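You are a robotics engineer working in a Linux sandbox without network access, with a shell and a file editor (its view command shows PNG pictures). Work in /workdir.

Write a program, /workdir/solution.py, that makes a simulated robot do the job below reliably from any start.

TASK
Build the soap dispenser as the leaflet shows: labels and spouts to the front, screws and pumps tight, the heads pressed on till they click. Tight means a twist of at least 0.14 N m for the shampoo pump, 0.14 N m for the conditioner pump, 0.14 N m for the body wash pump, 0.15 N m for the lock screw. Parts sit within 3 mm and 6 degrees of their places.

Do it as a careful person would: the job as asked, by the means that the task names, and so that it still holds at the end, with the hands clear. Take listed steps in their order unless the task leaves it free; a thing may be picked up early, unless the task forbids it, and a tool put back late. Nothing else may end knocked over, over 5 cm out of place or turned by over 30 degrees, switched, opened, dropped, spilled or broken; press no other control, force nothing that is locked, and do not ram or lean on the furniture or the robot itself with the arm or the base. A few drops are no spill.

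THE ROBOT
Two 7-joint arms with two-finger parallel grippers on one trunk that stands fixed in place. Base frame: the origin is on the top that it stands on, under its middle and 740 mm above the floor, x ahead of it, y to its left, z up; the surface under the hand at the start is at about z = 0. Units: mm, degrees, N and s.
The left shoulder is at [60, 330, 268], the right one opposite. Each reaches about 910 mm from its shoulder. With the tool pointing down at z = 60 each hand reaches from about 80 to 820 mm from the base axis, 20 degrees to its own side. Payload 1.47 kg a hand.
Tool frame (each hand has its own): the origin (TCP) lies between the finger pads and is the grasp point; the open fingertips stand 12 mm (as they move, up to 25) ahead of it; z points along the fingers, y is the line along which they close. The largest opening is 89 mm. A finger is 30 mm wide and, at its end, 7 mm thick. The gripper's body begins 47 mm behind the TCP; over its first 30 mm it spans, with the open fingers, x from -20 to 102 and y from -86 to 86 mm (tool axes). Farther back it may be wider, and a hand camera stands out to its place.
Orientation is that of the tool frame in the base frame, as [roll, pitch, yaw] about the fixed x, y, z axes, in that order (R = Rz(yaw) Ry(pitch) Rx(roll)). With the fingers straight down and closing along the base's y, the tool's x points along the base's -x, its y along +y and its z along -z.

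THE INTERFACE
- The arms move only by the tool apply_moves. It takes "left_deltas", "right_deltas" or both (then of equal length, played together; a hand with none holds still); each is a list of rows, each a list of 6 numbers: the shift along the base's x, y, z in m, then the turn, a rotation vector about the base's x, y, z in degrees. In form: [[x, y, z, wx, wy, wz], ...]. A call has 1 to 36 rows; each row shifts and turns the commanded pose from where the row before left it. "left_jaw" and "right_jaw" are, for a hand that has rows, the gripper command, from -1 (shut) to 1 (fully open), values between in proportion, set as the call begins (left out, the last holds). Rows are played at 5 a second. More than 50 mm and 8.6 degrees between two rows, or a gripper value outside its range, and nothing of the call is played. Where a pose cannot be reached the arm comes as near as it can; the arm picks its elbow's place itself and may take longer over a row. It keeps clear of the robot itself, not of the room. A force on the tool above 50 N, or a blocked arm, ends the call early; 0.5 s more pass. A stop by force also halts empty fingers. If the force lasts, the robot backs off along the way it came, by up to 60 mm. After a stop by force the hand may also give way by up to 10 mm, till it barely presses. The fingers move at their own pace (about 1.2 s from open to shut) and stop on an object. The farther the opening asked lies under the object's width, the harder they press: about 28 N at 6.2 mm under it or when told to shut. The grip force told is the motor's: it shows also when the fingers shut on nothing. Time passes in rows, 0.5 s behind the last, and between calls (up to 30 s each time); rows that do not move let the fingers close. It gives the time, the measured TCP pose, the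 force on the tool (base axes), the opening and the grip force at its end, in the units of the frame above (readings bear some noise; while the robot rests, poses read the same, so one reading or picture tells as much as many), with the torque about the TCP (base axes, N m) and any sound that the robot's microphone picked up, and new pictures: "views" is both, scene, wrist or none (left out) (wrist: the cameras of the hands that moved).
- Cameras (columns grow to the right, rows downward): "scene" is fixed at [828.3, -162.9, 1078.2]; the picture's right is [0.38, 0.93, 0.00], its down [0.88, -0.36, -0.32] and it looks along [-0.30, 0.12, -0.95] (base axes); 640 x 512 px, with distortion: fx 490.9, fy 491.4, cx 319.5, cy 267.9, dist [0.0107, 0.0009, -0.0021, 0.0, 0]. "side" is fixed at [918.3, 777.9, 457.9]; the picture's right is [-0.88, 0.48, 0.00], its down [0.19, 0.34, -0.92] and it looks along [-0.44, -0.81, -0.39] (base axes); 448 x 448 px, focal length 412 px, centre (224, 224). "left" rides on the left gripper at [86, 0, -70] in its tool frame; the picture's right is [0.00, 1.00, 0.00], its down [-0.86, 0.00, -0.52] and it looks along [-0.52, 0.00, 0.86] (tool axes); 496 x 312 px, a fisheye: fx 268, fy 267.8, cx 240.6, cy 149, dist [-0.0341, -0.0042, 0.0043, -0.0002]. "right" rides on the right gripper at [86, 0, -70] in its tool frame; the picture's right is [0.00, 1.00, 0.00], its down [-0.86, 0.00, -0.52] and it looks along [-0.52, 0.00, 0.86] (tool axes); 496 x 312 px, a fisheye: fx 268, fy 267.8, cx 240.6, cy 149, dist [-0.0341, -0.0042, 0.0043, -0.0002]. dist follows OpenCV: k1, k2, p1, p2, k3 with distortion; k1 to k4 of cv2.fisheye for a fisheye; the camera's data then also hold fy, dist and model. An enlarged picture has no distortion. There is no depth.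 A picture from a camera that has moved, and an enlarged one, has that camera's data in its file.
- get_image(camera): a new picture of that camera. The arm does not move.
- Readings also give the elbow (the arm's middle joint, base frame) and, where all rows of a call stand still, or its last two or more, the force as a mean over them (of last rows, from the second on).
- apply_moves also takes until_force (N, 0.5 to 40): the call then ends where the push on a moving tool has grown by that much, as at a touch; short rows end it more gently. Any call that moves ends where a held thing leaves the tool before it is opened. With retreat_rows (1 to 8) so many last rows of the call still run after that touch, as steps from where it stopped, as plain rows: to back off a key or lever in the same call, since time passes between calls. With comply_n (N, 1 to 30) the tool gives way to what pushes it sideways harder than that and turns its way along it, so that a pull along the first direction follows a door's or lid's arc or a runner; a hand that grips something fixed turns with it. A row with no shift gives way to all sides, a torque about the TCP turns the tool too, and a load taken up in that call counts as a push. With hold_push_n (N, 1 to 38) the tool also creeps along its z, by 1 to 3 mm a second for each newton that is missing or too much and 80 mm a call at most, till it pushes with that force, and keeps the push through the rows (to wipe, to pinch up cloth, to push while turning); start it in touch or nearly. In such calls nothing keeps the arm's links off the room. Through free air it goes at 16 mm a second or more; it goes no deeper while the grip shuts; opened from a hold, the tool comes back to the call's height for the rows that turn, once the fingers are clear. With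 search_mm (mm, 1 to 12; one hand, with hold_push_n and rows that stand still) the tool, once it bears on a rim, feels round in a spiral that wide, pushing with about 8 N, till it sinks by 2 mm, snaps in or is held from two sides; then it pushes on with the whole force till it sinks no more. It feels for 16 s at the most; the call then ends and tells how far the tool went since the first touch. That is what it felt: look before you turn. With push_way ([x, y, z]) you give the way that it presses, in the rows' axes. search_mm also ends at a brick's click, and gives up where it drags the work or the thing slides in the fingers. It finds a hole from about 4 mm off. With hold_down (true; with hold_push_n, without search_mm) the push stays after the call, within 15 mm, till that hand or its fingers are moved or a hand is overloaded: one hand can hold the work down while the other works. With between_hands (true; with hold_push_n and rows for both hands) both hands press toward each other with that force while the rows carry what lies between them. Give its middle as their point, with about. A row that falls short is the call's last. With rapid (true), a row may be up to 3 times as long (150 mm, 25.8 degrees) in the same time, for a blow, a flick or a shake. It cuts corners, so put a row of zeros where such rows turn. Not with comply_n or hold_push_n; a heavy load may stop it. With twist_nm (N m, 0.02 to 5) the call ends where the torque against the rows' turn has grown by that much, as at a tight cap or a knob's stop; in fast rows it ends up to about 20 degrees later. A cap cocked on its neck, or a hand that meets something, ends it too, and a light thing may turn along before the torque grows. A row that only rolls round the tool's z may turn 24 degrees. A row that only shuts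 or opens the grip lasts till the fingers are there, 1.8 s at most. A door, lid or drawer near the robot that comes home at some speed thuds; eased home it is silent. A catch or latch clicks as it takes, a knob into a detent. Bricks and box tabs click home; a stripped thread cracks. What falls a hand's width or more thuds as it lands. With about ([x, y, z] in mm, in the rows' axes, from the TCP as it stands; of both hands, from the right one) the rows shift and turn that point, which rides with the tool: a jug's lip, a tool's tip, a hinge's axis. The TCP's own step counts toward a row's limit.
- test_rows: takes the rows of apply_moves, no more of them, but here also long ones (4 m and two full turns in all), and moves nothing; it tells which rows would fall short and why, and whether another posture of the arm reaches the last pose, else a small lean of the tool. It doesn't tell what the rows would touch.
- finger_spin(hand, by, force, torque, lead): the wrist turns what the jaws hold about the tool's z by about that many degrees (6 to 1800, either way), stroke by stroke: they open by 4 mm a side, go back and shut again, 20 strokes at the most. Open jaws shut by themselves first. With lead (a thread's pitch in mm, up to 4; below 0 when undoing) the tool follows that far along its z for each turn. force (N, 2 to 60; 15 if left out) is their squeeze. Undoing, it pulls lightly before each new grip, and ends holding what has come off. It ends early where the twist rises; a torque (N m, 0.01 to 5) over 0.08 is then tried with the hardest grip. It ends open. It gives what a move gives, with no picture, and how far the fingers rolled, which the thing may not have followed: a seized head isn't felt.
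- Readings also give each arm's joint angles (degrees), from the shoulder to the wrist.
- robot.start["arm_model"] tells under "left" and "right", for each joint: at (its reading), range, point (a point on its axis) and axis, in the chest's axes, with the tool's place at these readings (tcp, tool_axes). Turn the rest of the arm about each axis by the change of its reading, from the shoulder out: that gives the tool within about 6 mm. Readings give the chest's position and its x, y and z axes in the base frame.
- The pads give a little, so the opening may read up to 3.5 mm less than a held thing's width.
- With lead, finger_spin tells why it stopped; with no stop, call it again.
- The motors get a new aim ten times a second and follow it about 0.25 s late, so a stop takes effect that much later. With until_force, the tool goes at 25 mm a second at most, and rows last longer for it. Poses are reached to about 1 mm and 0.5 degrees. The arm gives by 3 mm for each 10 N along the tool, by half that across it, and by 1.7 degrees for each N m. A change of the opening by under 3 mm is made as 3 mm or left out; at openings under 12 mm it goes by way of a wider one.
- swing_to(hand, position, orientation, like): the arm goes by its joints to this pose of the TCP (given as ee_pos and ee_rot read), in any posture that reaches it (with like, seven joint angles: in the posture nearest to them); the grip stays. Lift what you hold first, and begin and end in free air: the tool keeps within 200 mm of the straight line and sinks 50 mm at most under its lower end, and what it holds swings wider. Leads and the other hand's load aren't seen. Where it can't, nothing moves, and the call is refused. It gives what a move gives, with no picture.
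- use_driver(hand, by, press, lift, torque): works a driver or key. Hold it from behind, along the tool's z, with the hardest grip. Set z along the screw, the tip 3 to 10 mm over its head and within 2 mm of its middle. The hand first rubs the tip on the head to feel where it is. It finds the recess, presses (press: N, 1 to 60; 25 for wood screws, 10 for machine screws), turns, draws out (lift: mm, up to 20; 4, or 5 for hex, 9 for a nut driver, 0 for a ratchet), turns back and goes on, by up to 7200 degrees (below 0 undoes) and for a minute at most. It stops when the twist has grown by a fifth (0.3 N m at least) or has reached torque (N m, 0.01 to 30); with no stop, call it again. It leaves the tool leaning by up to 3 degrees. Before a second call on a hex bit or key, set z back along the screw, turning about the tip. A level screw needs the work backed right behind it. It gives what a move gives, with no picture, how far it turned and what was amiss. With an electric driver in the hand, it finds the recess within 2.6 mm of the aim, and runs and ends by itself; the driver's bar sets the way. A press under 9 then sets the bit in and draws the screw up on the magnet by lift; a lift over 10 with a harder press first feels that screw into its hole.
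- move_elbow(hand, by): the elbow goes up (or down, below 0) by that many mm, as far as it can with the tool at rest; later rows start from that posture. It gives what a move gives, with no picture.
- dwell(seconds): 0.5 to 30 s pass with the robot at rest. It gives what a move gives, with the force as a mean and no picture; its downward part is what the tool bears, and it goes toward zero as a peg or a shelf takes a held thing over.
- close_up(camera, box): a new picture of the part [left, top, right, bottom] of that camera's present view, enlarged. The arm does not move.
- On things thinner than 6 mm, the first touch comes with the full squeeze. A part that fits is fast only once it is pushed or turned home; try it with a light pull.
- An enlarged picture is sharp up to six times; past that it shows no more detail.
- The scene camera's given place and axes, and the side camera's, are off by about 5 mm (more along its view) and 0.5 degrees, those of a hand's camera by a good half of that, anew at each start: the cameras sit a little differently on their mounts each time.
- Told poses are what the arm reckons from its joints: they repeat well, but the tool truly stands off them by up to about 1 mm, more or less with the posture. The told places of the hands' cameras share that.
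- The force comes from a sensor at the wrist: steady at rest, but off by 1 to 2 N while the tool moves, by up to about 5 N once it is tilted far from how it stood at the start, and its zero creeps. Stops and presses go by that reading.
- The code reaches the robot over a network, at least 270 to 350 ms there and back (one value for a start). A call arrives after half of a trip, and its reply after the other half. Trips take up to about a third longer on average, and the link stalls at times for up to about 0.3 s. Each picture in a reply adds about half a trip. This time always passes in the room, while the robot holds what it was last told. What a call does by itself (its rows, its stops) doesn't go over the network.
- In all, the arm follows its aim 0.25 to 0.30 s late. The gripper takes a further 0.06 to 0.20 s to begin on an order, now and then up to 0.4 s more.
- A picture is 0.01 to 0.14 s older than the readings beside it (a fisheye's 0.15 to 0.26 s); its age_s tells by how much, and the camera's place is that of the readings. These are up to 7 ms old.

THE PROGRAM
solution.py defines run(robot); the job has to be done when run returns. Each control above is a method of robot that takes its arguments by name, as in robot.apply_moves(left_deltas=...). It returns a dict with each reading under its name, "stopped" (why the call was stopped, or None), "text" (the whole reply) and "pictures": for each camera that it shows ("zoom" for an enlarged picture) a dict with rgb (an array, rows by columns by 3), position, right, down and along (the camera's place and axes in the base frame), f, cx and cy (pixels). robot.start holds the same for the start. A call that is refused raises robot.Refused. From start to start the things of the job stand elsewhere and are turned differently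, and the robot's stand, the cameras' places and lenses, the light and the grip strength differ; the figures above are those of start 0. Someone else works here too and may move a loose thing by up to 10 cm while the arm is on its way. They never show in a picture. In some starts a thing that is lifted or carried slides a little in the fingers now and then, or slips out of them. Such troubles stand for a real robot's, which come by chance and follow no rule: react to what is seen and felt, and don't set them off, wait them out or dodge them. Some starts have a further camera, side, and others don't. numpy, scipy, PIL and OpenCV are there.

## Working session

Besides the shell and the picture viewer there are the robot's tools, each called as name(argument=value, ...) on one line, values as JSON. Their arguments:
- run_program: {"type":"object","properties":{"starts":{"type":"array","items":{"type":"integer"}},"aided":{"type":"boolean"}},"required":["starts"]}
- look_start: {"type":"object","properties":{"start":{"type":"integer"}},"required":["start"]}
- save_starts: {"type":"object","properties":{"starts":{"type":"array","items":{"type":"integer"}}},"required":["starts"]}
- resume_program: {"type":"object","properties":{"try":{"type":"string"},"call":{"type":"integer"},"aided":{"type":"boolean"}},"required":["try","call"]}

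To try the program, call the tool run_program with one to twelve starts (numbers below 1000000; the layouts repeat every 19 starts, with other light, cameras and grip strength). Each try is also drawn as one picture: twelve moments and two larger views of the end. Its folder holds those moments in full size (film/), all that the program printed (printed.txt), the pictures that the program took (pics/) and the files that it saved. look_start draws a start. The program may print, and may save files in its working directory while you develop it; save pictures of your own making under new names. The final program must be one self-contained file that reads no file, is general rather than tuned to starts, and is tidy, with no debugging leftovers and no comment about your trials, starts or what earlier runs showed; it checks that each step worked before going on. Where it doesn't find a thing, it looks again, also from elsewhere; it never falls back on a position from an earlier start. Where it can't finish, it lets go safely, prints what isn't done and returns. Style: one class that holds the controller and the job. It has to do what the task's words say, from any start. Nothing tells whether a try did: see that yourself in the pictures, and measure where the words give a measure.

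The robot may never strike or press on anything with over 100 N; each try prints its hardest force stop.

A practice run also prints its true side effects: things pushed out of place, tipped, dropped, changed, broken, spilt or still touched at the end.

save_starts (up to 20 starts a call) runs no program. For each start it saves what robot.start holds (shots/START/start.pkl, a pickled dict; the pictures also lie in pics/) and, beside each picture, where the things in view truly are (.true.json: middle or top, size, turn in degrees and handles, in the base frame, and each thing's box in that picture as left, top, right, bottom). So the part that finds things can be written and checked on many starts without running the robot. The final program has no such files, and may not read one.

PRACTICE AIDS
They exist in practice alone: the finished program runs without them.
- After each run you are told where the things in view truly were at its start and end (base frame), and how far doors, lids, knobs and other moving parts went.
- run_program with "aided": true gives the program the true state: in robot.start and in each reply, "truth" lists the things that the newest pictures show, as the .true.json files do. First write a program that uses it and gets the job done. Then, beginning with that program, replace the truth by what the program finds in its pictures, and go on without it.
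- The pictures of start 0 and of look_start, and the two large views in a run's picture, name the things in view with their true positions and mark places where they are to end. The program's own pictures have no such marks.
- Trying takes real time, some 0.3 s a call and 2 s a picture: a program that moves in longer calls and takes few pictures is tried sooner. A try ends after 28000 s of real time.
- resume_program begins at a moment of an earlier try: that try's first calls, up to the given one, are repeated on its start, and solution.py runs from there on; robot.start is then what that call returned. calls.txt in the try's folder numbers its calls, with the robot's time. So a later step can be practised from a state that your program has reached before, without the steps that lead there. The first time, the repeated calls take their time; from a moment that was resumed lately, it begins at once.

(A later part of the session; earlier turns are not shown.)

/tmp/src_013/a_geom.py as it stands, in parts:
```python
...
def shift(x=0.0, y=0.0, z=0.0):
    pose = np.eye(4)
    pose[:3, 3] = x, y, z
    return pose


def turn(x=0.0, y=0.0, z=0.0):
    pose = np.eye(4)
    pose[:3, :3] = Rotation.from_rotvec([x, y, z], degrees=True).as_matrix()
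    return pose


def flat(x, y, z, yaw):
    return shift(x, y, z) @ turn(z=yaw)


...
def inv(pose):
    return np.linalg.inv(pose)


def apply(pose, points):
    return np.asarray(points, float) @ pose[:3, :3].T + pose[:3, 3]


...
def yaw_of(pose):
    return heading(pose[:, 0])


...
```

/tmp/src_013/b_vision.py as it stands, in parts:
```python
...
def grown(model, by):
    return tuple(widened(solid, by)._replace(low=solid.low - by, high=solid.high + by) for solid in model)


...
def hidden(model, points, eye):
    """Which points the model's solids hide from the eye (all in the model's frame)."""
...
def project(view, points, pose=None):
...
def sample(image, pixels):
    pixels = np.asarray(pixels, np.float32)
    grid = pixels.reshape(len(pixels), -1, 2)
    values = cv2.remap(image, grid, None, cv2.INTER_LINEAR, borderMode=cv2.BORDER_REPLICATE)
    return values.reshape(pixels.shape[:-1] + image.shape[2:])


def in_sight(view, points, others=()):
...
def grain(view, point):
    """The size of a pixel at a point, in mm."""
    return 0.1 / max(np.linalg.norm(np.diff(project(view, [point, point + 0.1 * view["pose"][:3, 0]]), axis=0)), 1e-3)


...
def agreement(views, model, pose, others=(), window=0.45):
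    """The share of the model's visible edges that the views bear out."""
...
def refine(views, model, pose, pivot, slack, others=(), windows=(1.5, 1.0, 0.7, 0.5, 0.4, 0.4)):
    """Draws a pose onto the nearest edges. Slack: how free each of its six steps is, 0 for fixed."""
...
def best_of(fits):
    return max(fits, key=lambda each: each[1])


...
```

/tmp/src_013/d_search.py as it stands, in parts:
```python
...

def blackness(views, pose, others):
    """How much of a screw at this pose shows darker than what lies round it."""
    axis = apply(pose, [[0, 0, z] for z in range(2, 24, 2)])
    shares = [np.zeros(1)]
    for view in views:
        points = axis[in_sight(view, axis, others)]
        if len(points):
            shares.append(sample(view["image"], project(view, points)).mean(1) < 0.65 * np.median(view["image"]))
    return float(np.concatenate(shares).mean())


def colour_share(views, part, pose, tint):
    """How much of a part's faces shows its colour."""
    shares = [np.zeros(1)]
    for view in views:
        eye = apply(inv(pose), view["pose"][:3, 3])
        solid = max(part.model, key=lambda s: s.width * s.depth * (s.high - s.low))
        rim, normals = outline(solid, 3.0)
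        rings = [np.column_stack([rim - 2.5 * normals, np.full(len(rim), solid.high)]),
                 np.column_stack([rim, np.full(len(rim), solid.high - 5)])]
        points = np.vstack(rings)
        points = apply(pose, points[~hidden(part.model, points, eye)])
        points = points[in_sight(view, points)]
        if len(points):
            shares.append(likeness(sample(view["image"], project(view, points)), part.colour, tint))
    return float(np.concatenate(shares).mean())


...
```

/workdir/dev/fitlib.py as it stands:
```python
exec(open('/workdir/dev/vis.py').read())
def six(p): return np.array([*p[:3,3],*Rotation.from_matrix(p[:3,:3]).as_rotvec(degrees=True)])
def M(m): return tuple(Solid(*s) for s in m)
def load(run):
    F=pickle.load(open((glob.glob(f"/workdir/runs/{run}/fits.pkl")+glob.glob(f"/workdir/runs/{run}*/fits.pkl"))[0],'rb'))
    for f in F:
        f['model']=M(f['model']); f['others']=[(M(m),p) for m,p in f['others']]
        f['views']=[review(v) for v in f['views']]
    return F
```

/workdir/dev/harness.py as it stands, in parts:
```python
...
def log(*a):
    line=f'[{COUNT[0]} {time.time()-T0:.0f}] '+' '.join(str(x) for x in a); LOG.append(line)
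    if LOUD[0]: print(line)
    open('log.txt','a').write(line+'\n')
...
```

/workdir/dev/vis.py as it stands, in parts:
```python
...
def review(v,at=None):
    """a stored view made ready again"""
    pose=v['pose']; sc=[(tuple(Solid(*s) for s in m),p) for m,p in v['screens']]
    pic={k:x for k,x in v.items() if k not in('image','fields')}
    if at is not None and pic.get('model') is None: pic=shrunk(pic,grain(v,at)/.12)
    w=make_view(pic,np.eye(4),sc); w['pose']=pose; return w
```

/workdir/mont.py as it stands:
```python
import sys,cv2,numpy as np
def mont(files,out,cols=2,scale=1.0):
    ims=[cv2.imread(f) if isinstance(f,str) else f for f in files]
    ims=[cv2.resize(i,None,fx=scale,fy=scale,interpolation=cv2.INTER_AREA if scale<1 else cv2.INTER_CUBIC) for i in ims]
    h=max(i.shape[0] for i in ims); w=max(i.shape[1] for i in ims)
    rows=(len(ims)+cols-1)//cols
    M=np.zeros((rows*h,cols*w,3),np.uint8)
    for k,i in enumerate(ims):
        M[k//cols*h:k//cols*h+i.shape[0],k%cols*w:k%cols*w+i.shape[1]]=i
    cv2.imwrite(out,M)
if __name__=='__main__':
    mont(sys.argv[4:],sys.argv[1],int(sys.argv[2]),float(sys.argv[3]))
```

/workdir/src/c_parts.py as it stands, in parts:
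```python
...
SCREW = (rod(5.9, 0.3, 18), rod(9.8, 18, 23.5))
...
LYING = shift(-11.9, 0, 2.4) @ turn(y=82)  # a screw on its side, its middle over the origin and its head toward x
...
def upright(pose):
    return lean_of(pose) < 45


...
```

View /tmp/m.png

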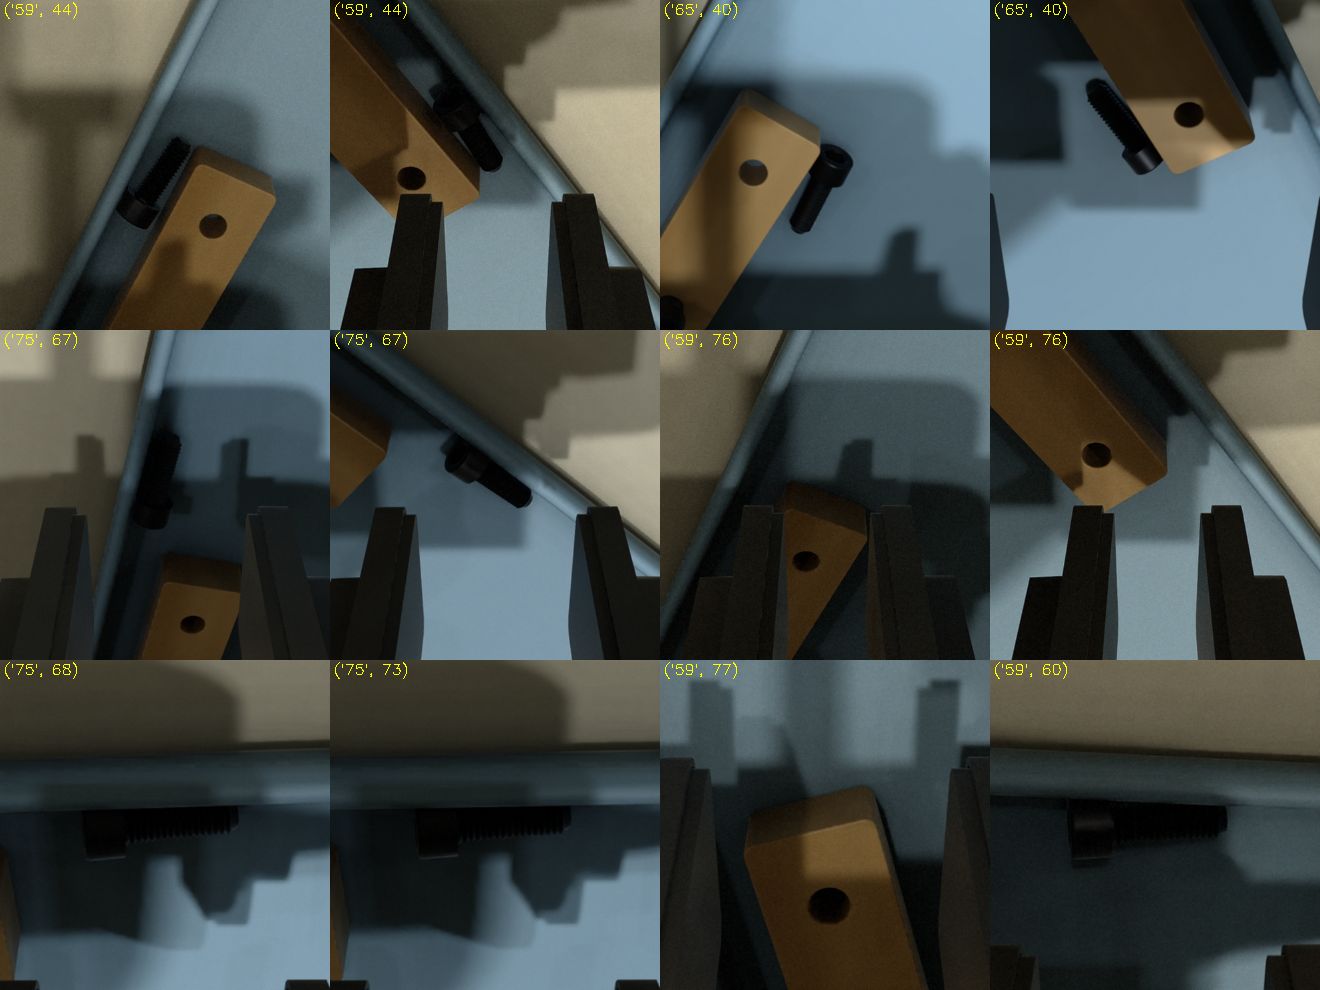

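```bash
cd /workdir; cp -r src /tmp/src_014; python3 - <<'E'
p='src/d_search.py'; s=open(p).read()
a=s.index('def blackness('); b=s.index('def colour_share(')
new='''def darkness(view, point):
    """How much darker than their surroundings the narrow things near a point show, from 0 to 1."""
    size = 2 * round(7 / grain(view, point)) + 1
    light = np.log(view["image"].max(2) + 4)
    return np.clip(cv2.morphologyEx(light, cv2.MORPH_BLACKHAT, np.ones((size, size))) / 0.8, 0, 1)


def silhouette(view, dark, pose, others, shifts):
    """For level shifts of a screw's pose: how much darker it shows than a narrow band round it."""
    eye = apply(inv(pose), view["pose"][:3, 3])
    across = np.array([-eye[1], eye[0], 0]) / np.linalg.norm(eye[:2])
    spots = np.array([side * across + [0, 0, z] for z in np.arange(-5.25, 30, 1.5) for side in np.arange(-7.2, 7.3, 1.2)])
    behind = spots + 0.3 * (spots - eye)
    inner, rim, outer = (hidden(grown(SCREW, by), behind, eye) for by in (0, 0.9, 2.4))
    points = apply(pose, spots)
    weights = in_sight(view, apply(pose, spots + 0.03 * (eye - spots)), others) * inner / inner.sum()
    weights = weights - in_sight(view, points) * (outer & ~rim) / (outer & ~rim).sum()
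    used = weights != 0
    return sample(dark, project(view, points[used] + shifts[:, None])) @ weights[used] if used.any() else np.zeros(len(shifts))


def fit_screw(views, starts, span, others):
    """The screw's pose within span of one of the starts that suits the views best, and its score."""
    darks = [darkness(view, starts[0][:3, 3]) for view in views]

    def best_near(start, offsets):
        shifts = np.array([(x, y, 0.0) for x, y in product(offsets, repeat=2)])
        scores = np.mean([silhouette(view, dark, start, others, shifts) for view, dark in zip(views, darks)], 0)
        return shift(*shifts[scores.argmax()]) @ start, scores.max()

    rough = sorted((best_near(start, np.arange(-span, span + 0.1)) for start in starts), key=lambda each: -each[1])
    pose, score = best_of(best_near(pose, np.arange(-2, 2.1, 0.5)) for pose, _ in rough[:12])
    pivot = shift(*apply(pose, [0, 0, 12]))
    return refine(views, SCREW, pose, pivot, (0.5, 0.5, 0, 0, 0, 3 * (not upright(pose))), others, (0.9, 0.6, 0.4)), score


'''
open(p,'w').write(s[:a]+new+s[b:])
E
cat > dev/sc1.py <<'E'
exec(open('/workdir/dev/fitlib.py').read())
S=pickle.load(open('/tmp/screws.pkl','rb')); ims=[]
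for key,f in S.items():
    views=[review(v) for v in f['views']]; others=[(M(m),p) for m,p in f['others']]; t=time.time()
    mid=apply(f['start'],[0,0,12]); floor=4 if f['start'][2,3]>3.5 else 0
    if f['tag']=='inspect':
        starts=[shift(*mid[:2],floor)]+[flat(*mid[:2],floor,y)@LYING for y in range(0,360,10)]; span=14
    else:
        starts=[shift(*mid)@turn(z=y)@shift(*-mid)@f['start'] for y in((0,) if upright(f['start']) else(0,-8,8,-16,16))]; span=8
    p,sc=fit_screw(views,starts,span,others)
    d=lambda q:f"{apply(q,[0,0,12])[:2].round(1)} "+('up' if upright(q) else f'y{yaw_of(q):.0f}')
    print(key,f['tag'][:3],'old',d(f['pose']),f"{f['score']:.2f}",' new',d(p),f'{sc:.2f} ag {agreement(views,SCREW,p,others):.2f} {time.time()-t:.1f}s')
E
cat dev/vis.py | head -20; OMP_NUM_THREADS=1 python3 dev/sc1.py
```

```text
import sys,pickle,glob,time; sys.path.insert(0,'/workdir')
from mont import mont
for f in sorted(glob.glob('/workdir/src/[a-d]_*.py')): exec(compile(open(f).read(),f,'exec'))
np.set_printoptions(suppress=True,precision=2,linewidth=160)
def draw(view,items,gain=1.3,scale=1,others=()):
    im=(255*(np.clip(view['rgb'][...,::-1],0,255)/255.)**(1/gain)).astype(np.uint8).copy()
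    if scale!=1: im=cv2.resize(im,None,fx=scale,fy=scale,interpolation=cv2.INTER_CUBIC)
    for model,pose in items:
        pts,px,n=visible_edges(view,model,pose,spacing(model),others)
        if not len(pts): continue
        o,t=nearest_edges(view,px,n,max(.45/grain(view,apply(pose,pts.mean(0))),1))
        for p,k in zip(px,t): cv2.circle(im,tuple(int(v) for v in((p+.5)*scale-.5)*16),14,(0,255,0) if k>.5 else(0,0,255),-1,cv2.LINE_AA,4)
    return im
def xyzw(p): return np.array([*p[:3,3],yaw_of(p),lean_of(p)])
def dims(groups,build,par,free,windows=(1,.7,.5,.4,.4,.3,.3),slack=(3,3,0,0,0,2)):
    """groups: list of [views,pose]; fits named dims + poses"""
    par=dict(par); slack=np.array(slack,float)
    for w in windows:
        A=[];b=[];W=[]; m=build(**par); st=spacing(m); n=len(free)+6*len(groups)
        for gi,(views,pose) in enumerate(groups):
('59', 44) ins old [607.3 308.1] y84 0.80  new [603.1 308.1] y-80 0.45 ag 0.49 5.0s
('59', 46) ins old [589.6 353.8] up 0.78  new [590.  353.7] up 0.57 ag 0.81 3.0s
('59', 49) ins old [607.5 308. ] y84 0.80  new [610.6 310.9] y-89 0.44 ag 0.41 2.5s
('59', 51) ins old [589.6 353.6] up 0.75  new [590.3 353.7] up 0.56 ag 0.78 2.4s
('59', 54) ins old [607.4 308.1] y84 0.79  new [603.6 308. ] y-80 0.45 ag 0.46 3.1s
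('59', 56) ins old [589.7 353.9] up 0.76  new [590.2 354.3] up 0.56 ag 0.65 2.8s
('59', 59) ins old [609.9 264.4] y94 0.73  new [610.6 264.2] y90 0.63 ag 0.59 3.2s
('59', 60) sec old [609.6 264.1] y87 0.70  new [608.9 264. ] y93 0.69 ag 0.71 0.3s
('59', 63) ins old [590.4 352.1] up 0.81  new [590.4 352.8] up 0.56 ag 0.74 2.6s
('59', 65) ins old [607.  335.5] y-159 0.43  new [602.8 326.4] y89 0.47 ag 0.33 2.6s
('59', 67) ins old [590.1 295.9] y4 0.47  new [612.9 282.4] up 0.24 ag 0.40 2.9s
('59', 69) ins old [601.  305.1] y-162 0.36  new [591.3 295.1] y10 0.14 ag 0.29 3.3s
('59', 71) ins old [601.8 303.1] y69 0.44  new [602.3 303.6] y80 0.45 ag 0.37 5.0s
('59', 72) ins old [692.2 334.3] y-178 0.45  new [699.6 334.4] y-1 0.24 ag 0.39 4.1s
('59', 74) ins old [607.8 335.3] y18 0.41  new [603.  326.9] y89 0.46 ag 0.30 3.3s
('59', 76) ins old [588.5 296. ] y0 0.59  new [586.9 287.6] y-60 0.25 ag 0.26 3.4s
('59', 77) sec old [591.3 304. ] y1 0.75  new [589.5 294.5] y-16 0.43 ag 0.38 0.3s
('59', 78) ins old [692. 335.] y-178 0.43  new [698.9 335.1] y-1 0.25 ag 0.35 2.9s
('59', 80) ins old [616.6 336.8] y-165 0.44  new [611.4 326.6] y80 0.41 ag 0.32 2.6s
('59', 82) ins old [607.9 303.3] y51 0.51  new [603.8 284.6] up 0.25 ag 0.24 2.6s
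('59', 84) ins old [626.6 394.3] y107 0.44  new [625.4 398.5] y88 0.36 ag 0.39 2.2s
('59', 85) ins old [691.9 334.3] y-179 0.45  new [694. 334.] y-9 0.24 ag 0.32 3.1s
('59', 87) ins old [616.4 340.8] y-156 0.42  new [611.9 332. ] y-90 0.33 ag 0.30 3.1s
('59', 89) ins old [619.6 359.2] y-1 0.38  new [611.4 336. ] y79 0.34 ag 0.17 3.7s
('59', 91) ins old [622.4 344. ] y-88 0.41  new [609.8 319.7] y-81 0.26 ag 0.23 3.0s
('59', 93) ins old [618.5 362.1] y174 0.48  new [613.3 351.1] y-90 0.38 ag 0.19 3.0s
('59', 95) ins old [626.6 398.4] y107 0.38  new [625.4 403.6] y-98 0.35 ag 0.38 2.8s
('65', 40) ins old [585.3 342.3] y24 0.57  new [577.2 351. ] y-89 0.74 ag 0.55 3.5s
('65', 42) ins old [595.4 394.7] up 0.92  new [595.4 394.7] up 0.53 ag 0.91 2.5s
('65', 44) ins old [584.3 349.1] y-132 0.43  new [583.3 352.7] up 0.22 ag 0.21 2.7s
('65', 46) ins old [619.5 381.5] up 0.41  new [604.4 360.1] y-88 0.39 ag 0.44 3.3s
('65', 48) ins old [609.6 354.6] y-146 0.34  new [606.8 364.2] y-79 0.39 ag 0.15 3.1s
('65', 50) ins old [577.3 349.9] y-84 0.66  new [577.5 350.9] y-89 0.73 ag 0.53 3.2s
('65', 53) ins old [577.5 350.5] y-83 0.86  new [577.6 350.9] y-88 0.74 ag 0.60 3.5s
('65', 55) ins old [595.3 394.8] up 0.92  new [595.3 394.9] up 0.57 ag 0.93 2.6s
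('65', 58) ins old [577.4 350.5] y-83 0.84  new [577.6 350.9] y-88 0.73 ag 0.58 3.2s
('65', 60) ins old [595.3 394.8] up 0.92  new [595.7 395.4] up 0.57 ag 0.68 2.9s
('65', 62) sec old [588.2 347.2] y-91 0.81  new [576.5 350.6] y-86 0.64 ag 0.60 0.2s
('65', 64) ins old [578.1 350.2] y-82 0.73  new [577.6 350.9] y-89 0.75 ag 0.56 2.5s
('65', 66) ins old [595.3 394.8] up 0.90  new [595.6 395.4] up 0.57 ag 0.67 2.6s
('65', 67) sec old [589.8 346.9] y-90 0.79  new [576.5 352.2] y-86 0.58 ag 0.51 0.3s
('65', 69) ins old [577.5 350.3] y-83 0.66  new [577.7 350.8] y-89 0.75 ag 0.56 4.4s
('65', 71) ins old [595.4 394.9] up 0.91  new [595.5 395. ] up 0.57 ag 0.91 3.6s
('65', 72) sec old [587.6 347.2] y-92 0.79  new [576.6 350.8] y-86 0.68 ag 0.63 0.4s
('75', 52) ins old [655.1 215.5] y100 0.84  new [656.5 215.3] y90 0.47 ag 0.55 5.0s
('75', 54) ins old [635.3 256.6] up 0.74  new [635.9 256.5] up 0.52 ag 0.67 2.7s
('75', 57) ins old [655.4 215.1] y100 0.82  new [656.9 216.8] y-91 0.46 ag 0.45 3.8s
('75', 59) ins old [635.4 256.6] up 0.94  new [635.4 256.6] up 0.51 ag 0.93 3.3s
('75', 62) ins old [655.2 215.6] y100 0.82  new [657.1 216.6] y-92 0.48 ag 0.48 4.8s
('75', 64) ins old [635.6 256.5] up 0.94  new [636.1 257. ] up 0.52 ag 0.64 4.3s
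('75', 67) ins old [657.9 171.8] y91 0.69  new [657.9 172.6] y91 0.60 ag 0.69 5.0s
('75', 68) sec old [655.9 177.6] y92 0.53  new [656.2 176.7] y73 0.36 ag 0.38 0.3s
('75', 70) ins old [636.2 254.9] up 0.95  new [636.3 254.8] up 0.49 ag 0.95 3.3s
('75', 72) ins old [658.  172.5] y91 0.78  new [657.9 172.6] y91 0.64 ag 0.79 4.8s
('75', 73) sec old [655.4 179.1] y77 0.38  new [656.3 181.1] y75 0.31 ag 0.35 0.4s
('75', 75) ins old [636.4 254.6] up 0.85  new [636.4 254.9] up 0.48 ag 0.93 3.9s
('75', 77) ins old [657.9 172.1] y92 0.76  new [658.  172.4] y91 0.65 ag 0.72 5.1s
('75', 78) sec old [656.9 171.9] y86 0.59  new [656.8 181.1] y76 0.39 ag 0.36 0.4s
('66', 40) ins old [647.8 398.3] up 0.81  new [648.  398.9] up 0.53 ag 0.69 3.0s
('66', 42) ins old [649.8 355. ] up 0.73  new [649.9 355.3] up 0.48 ag 0.69 3.4s
('66', 45) ins old [647.9 398.3] up 0.76  new [647.9 398.6] up 0.52 ag 0.75 3.4s
('66', 47) ins old [649.6 354.6] up 0.70  new [649.7 355.2] up 0.44 ag 0.68 2.9s
('66', 50) ins old [647.7 398.4] up 0.79  new [648.  399.3] up 0.52 ag 0.70 3.1s
('66', 52) ins old [649.5 354.7] up 0.74  new [649.6 355. ] up 0.45 ag 0.78 3.0s
('66', 54) sec old [649.5 355.3] up 0.84  new [649.5 355.3] up 0.48 ag 0.84 0.1s
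('73', 48) ins old [633.  363.5] up 0.87  new [633.1 363.7] up 0.57 ag 0.86 2.9s
('73', 50) ins old [633.2 407.7] up 0.90  new [633.4 408.2] up 0.55 ag 0.73 2.9s
('73', 51) fir old [633.  363.6] up 0.81  new [633.9 363.8] up 0.49 ag 0.70 0.1s
('73', 59) ins old [633.2 407.7] up 0.90  new [633.3 407.8] up 0.56 ag 0.83 3.6s
('73', 62) ins old [633.  407.8] up 0.92  new [632.8 408.3] up 0.57 ag 0.82 3.0s
('67', 40) ins old [646. 250.] up 0.86  new [646. 250.] up 0.52 ag 0.86 4.6s
('67', 42) ins old [632.3 208.5] up 0.76  new [632.4 208.6] up 0.48 ag 0.78 3.4s
('67', 43) fir old [645.9 250.1] up 0.75  new [645.7 253.5] up 0.65 ag 0.52 0.2s
('67', 49) sec old [632.  208.9] up 0.79  new [632.2 208.9] up 0.50 ag 0.77 0.2s
```

```bash
cd /workdir; ls; wc -l src/*.py dev/*.py
```

```text
__pycache__
build.sh
dev
lg.sh
lq.sh
mont.py
old_src
pics
pv.py
runs
shots
solution.py
src
start0
tab.py
    80 src/a_geom.py
   371 src/b_vision.py
   186 src/c_parts.py
   140 src/d_search.py
   827 src/e_robot.py
    16 dev/b1.py
    20 dev/b2.py
    27 dev/b3.py
    28 dev/b4.py
    31 dev/b5.py
    35 dev/b6.py
    12 dev/b7.py
    15 dev/b8.py
     9 dev/c1.py
     9 dev/c2.py
    26 dev/col.py
    18 dev/e1.py
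    21 dev/e2.py
     8 dev/e3.py
    18 dev/e4.py
     9 dev/fitlib.py
    11 dev/h1.py
    94 dev/harness.py
    16 dev/m1.py
    33 dev/m2.py
    37 dev/m3.py
    29 dev/m4.py
    20 dev/mc.py
    18 dev/meas.py
    88 dev/mock.py
    15 dev/moved.py
    10 dev/pk.py
    18 dev/reach.py
    19 dev/s1.py
    12 dev/s2.py
    28 dev/s3.py
     5 dev/s4.py
    16 dev/s5.py
     7 dev/s6.py
    12 dev/sc1.py
    24 dev/scenes.py
    12 dev/t1.py
    18 dev/t2.py
    60 dev/t3.py
     8 dev/t4.py
    38 dev/t5.py
    10 dev/truth.py
    44 dev/vis.py
    81 dev/xlib.py
  2689 total
```

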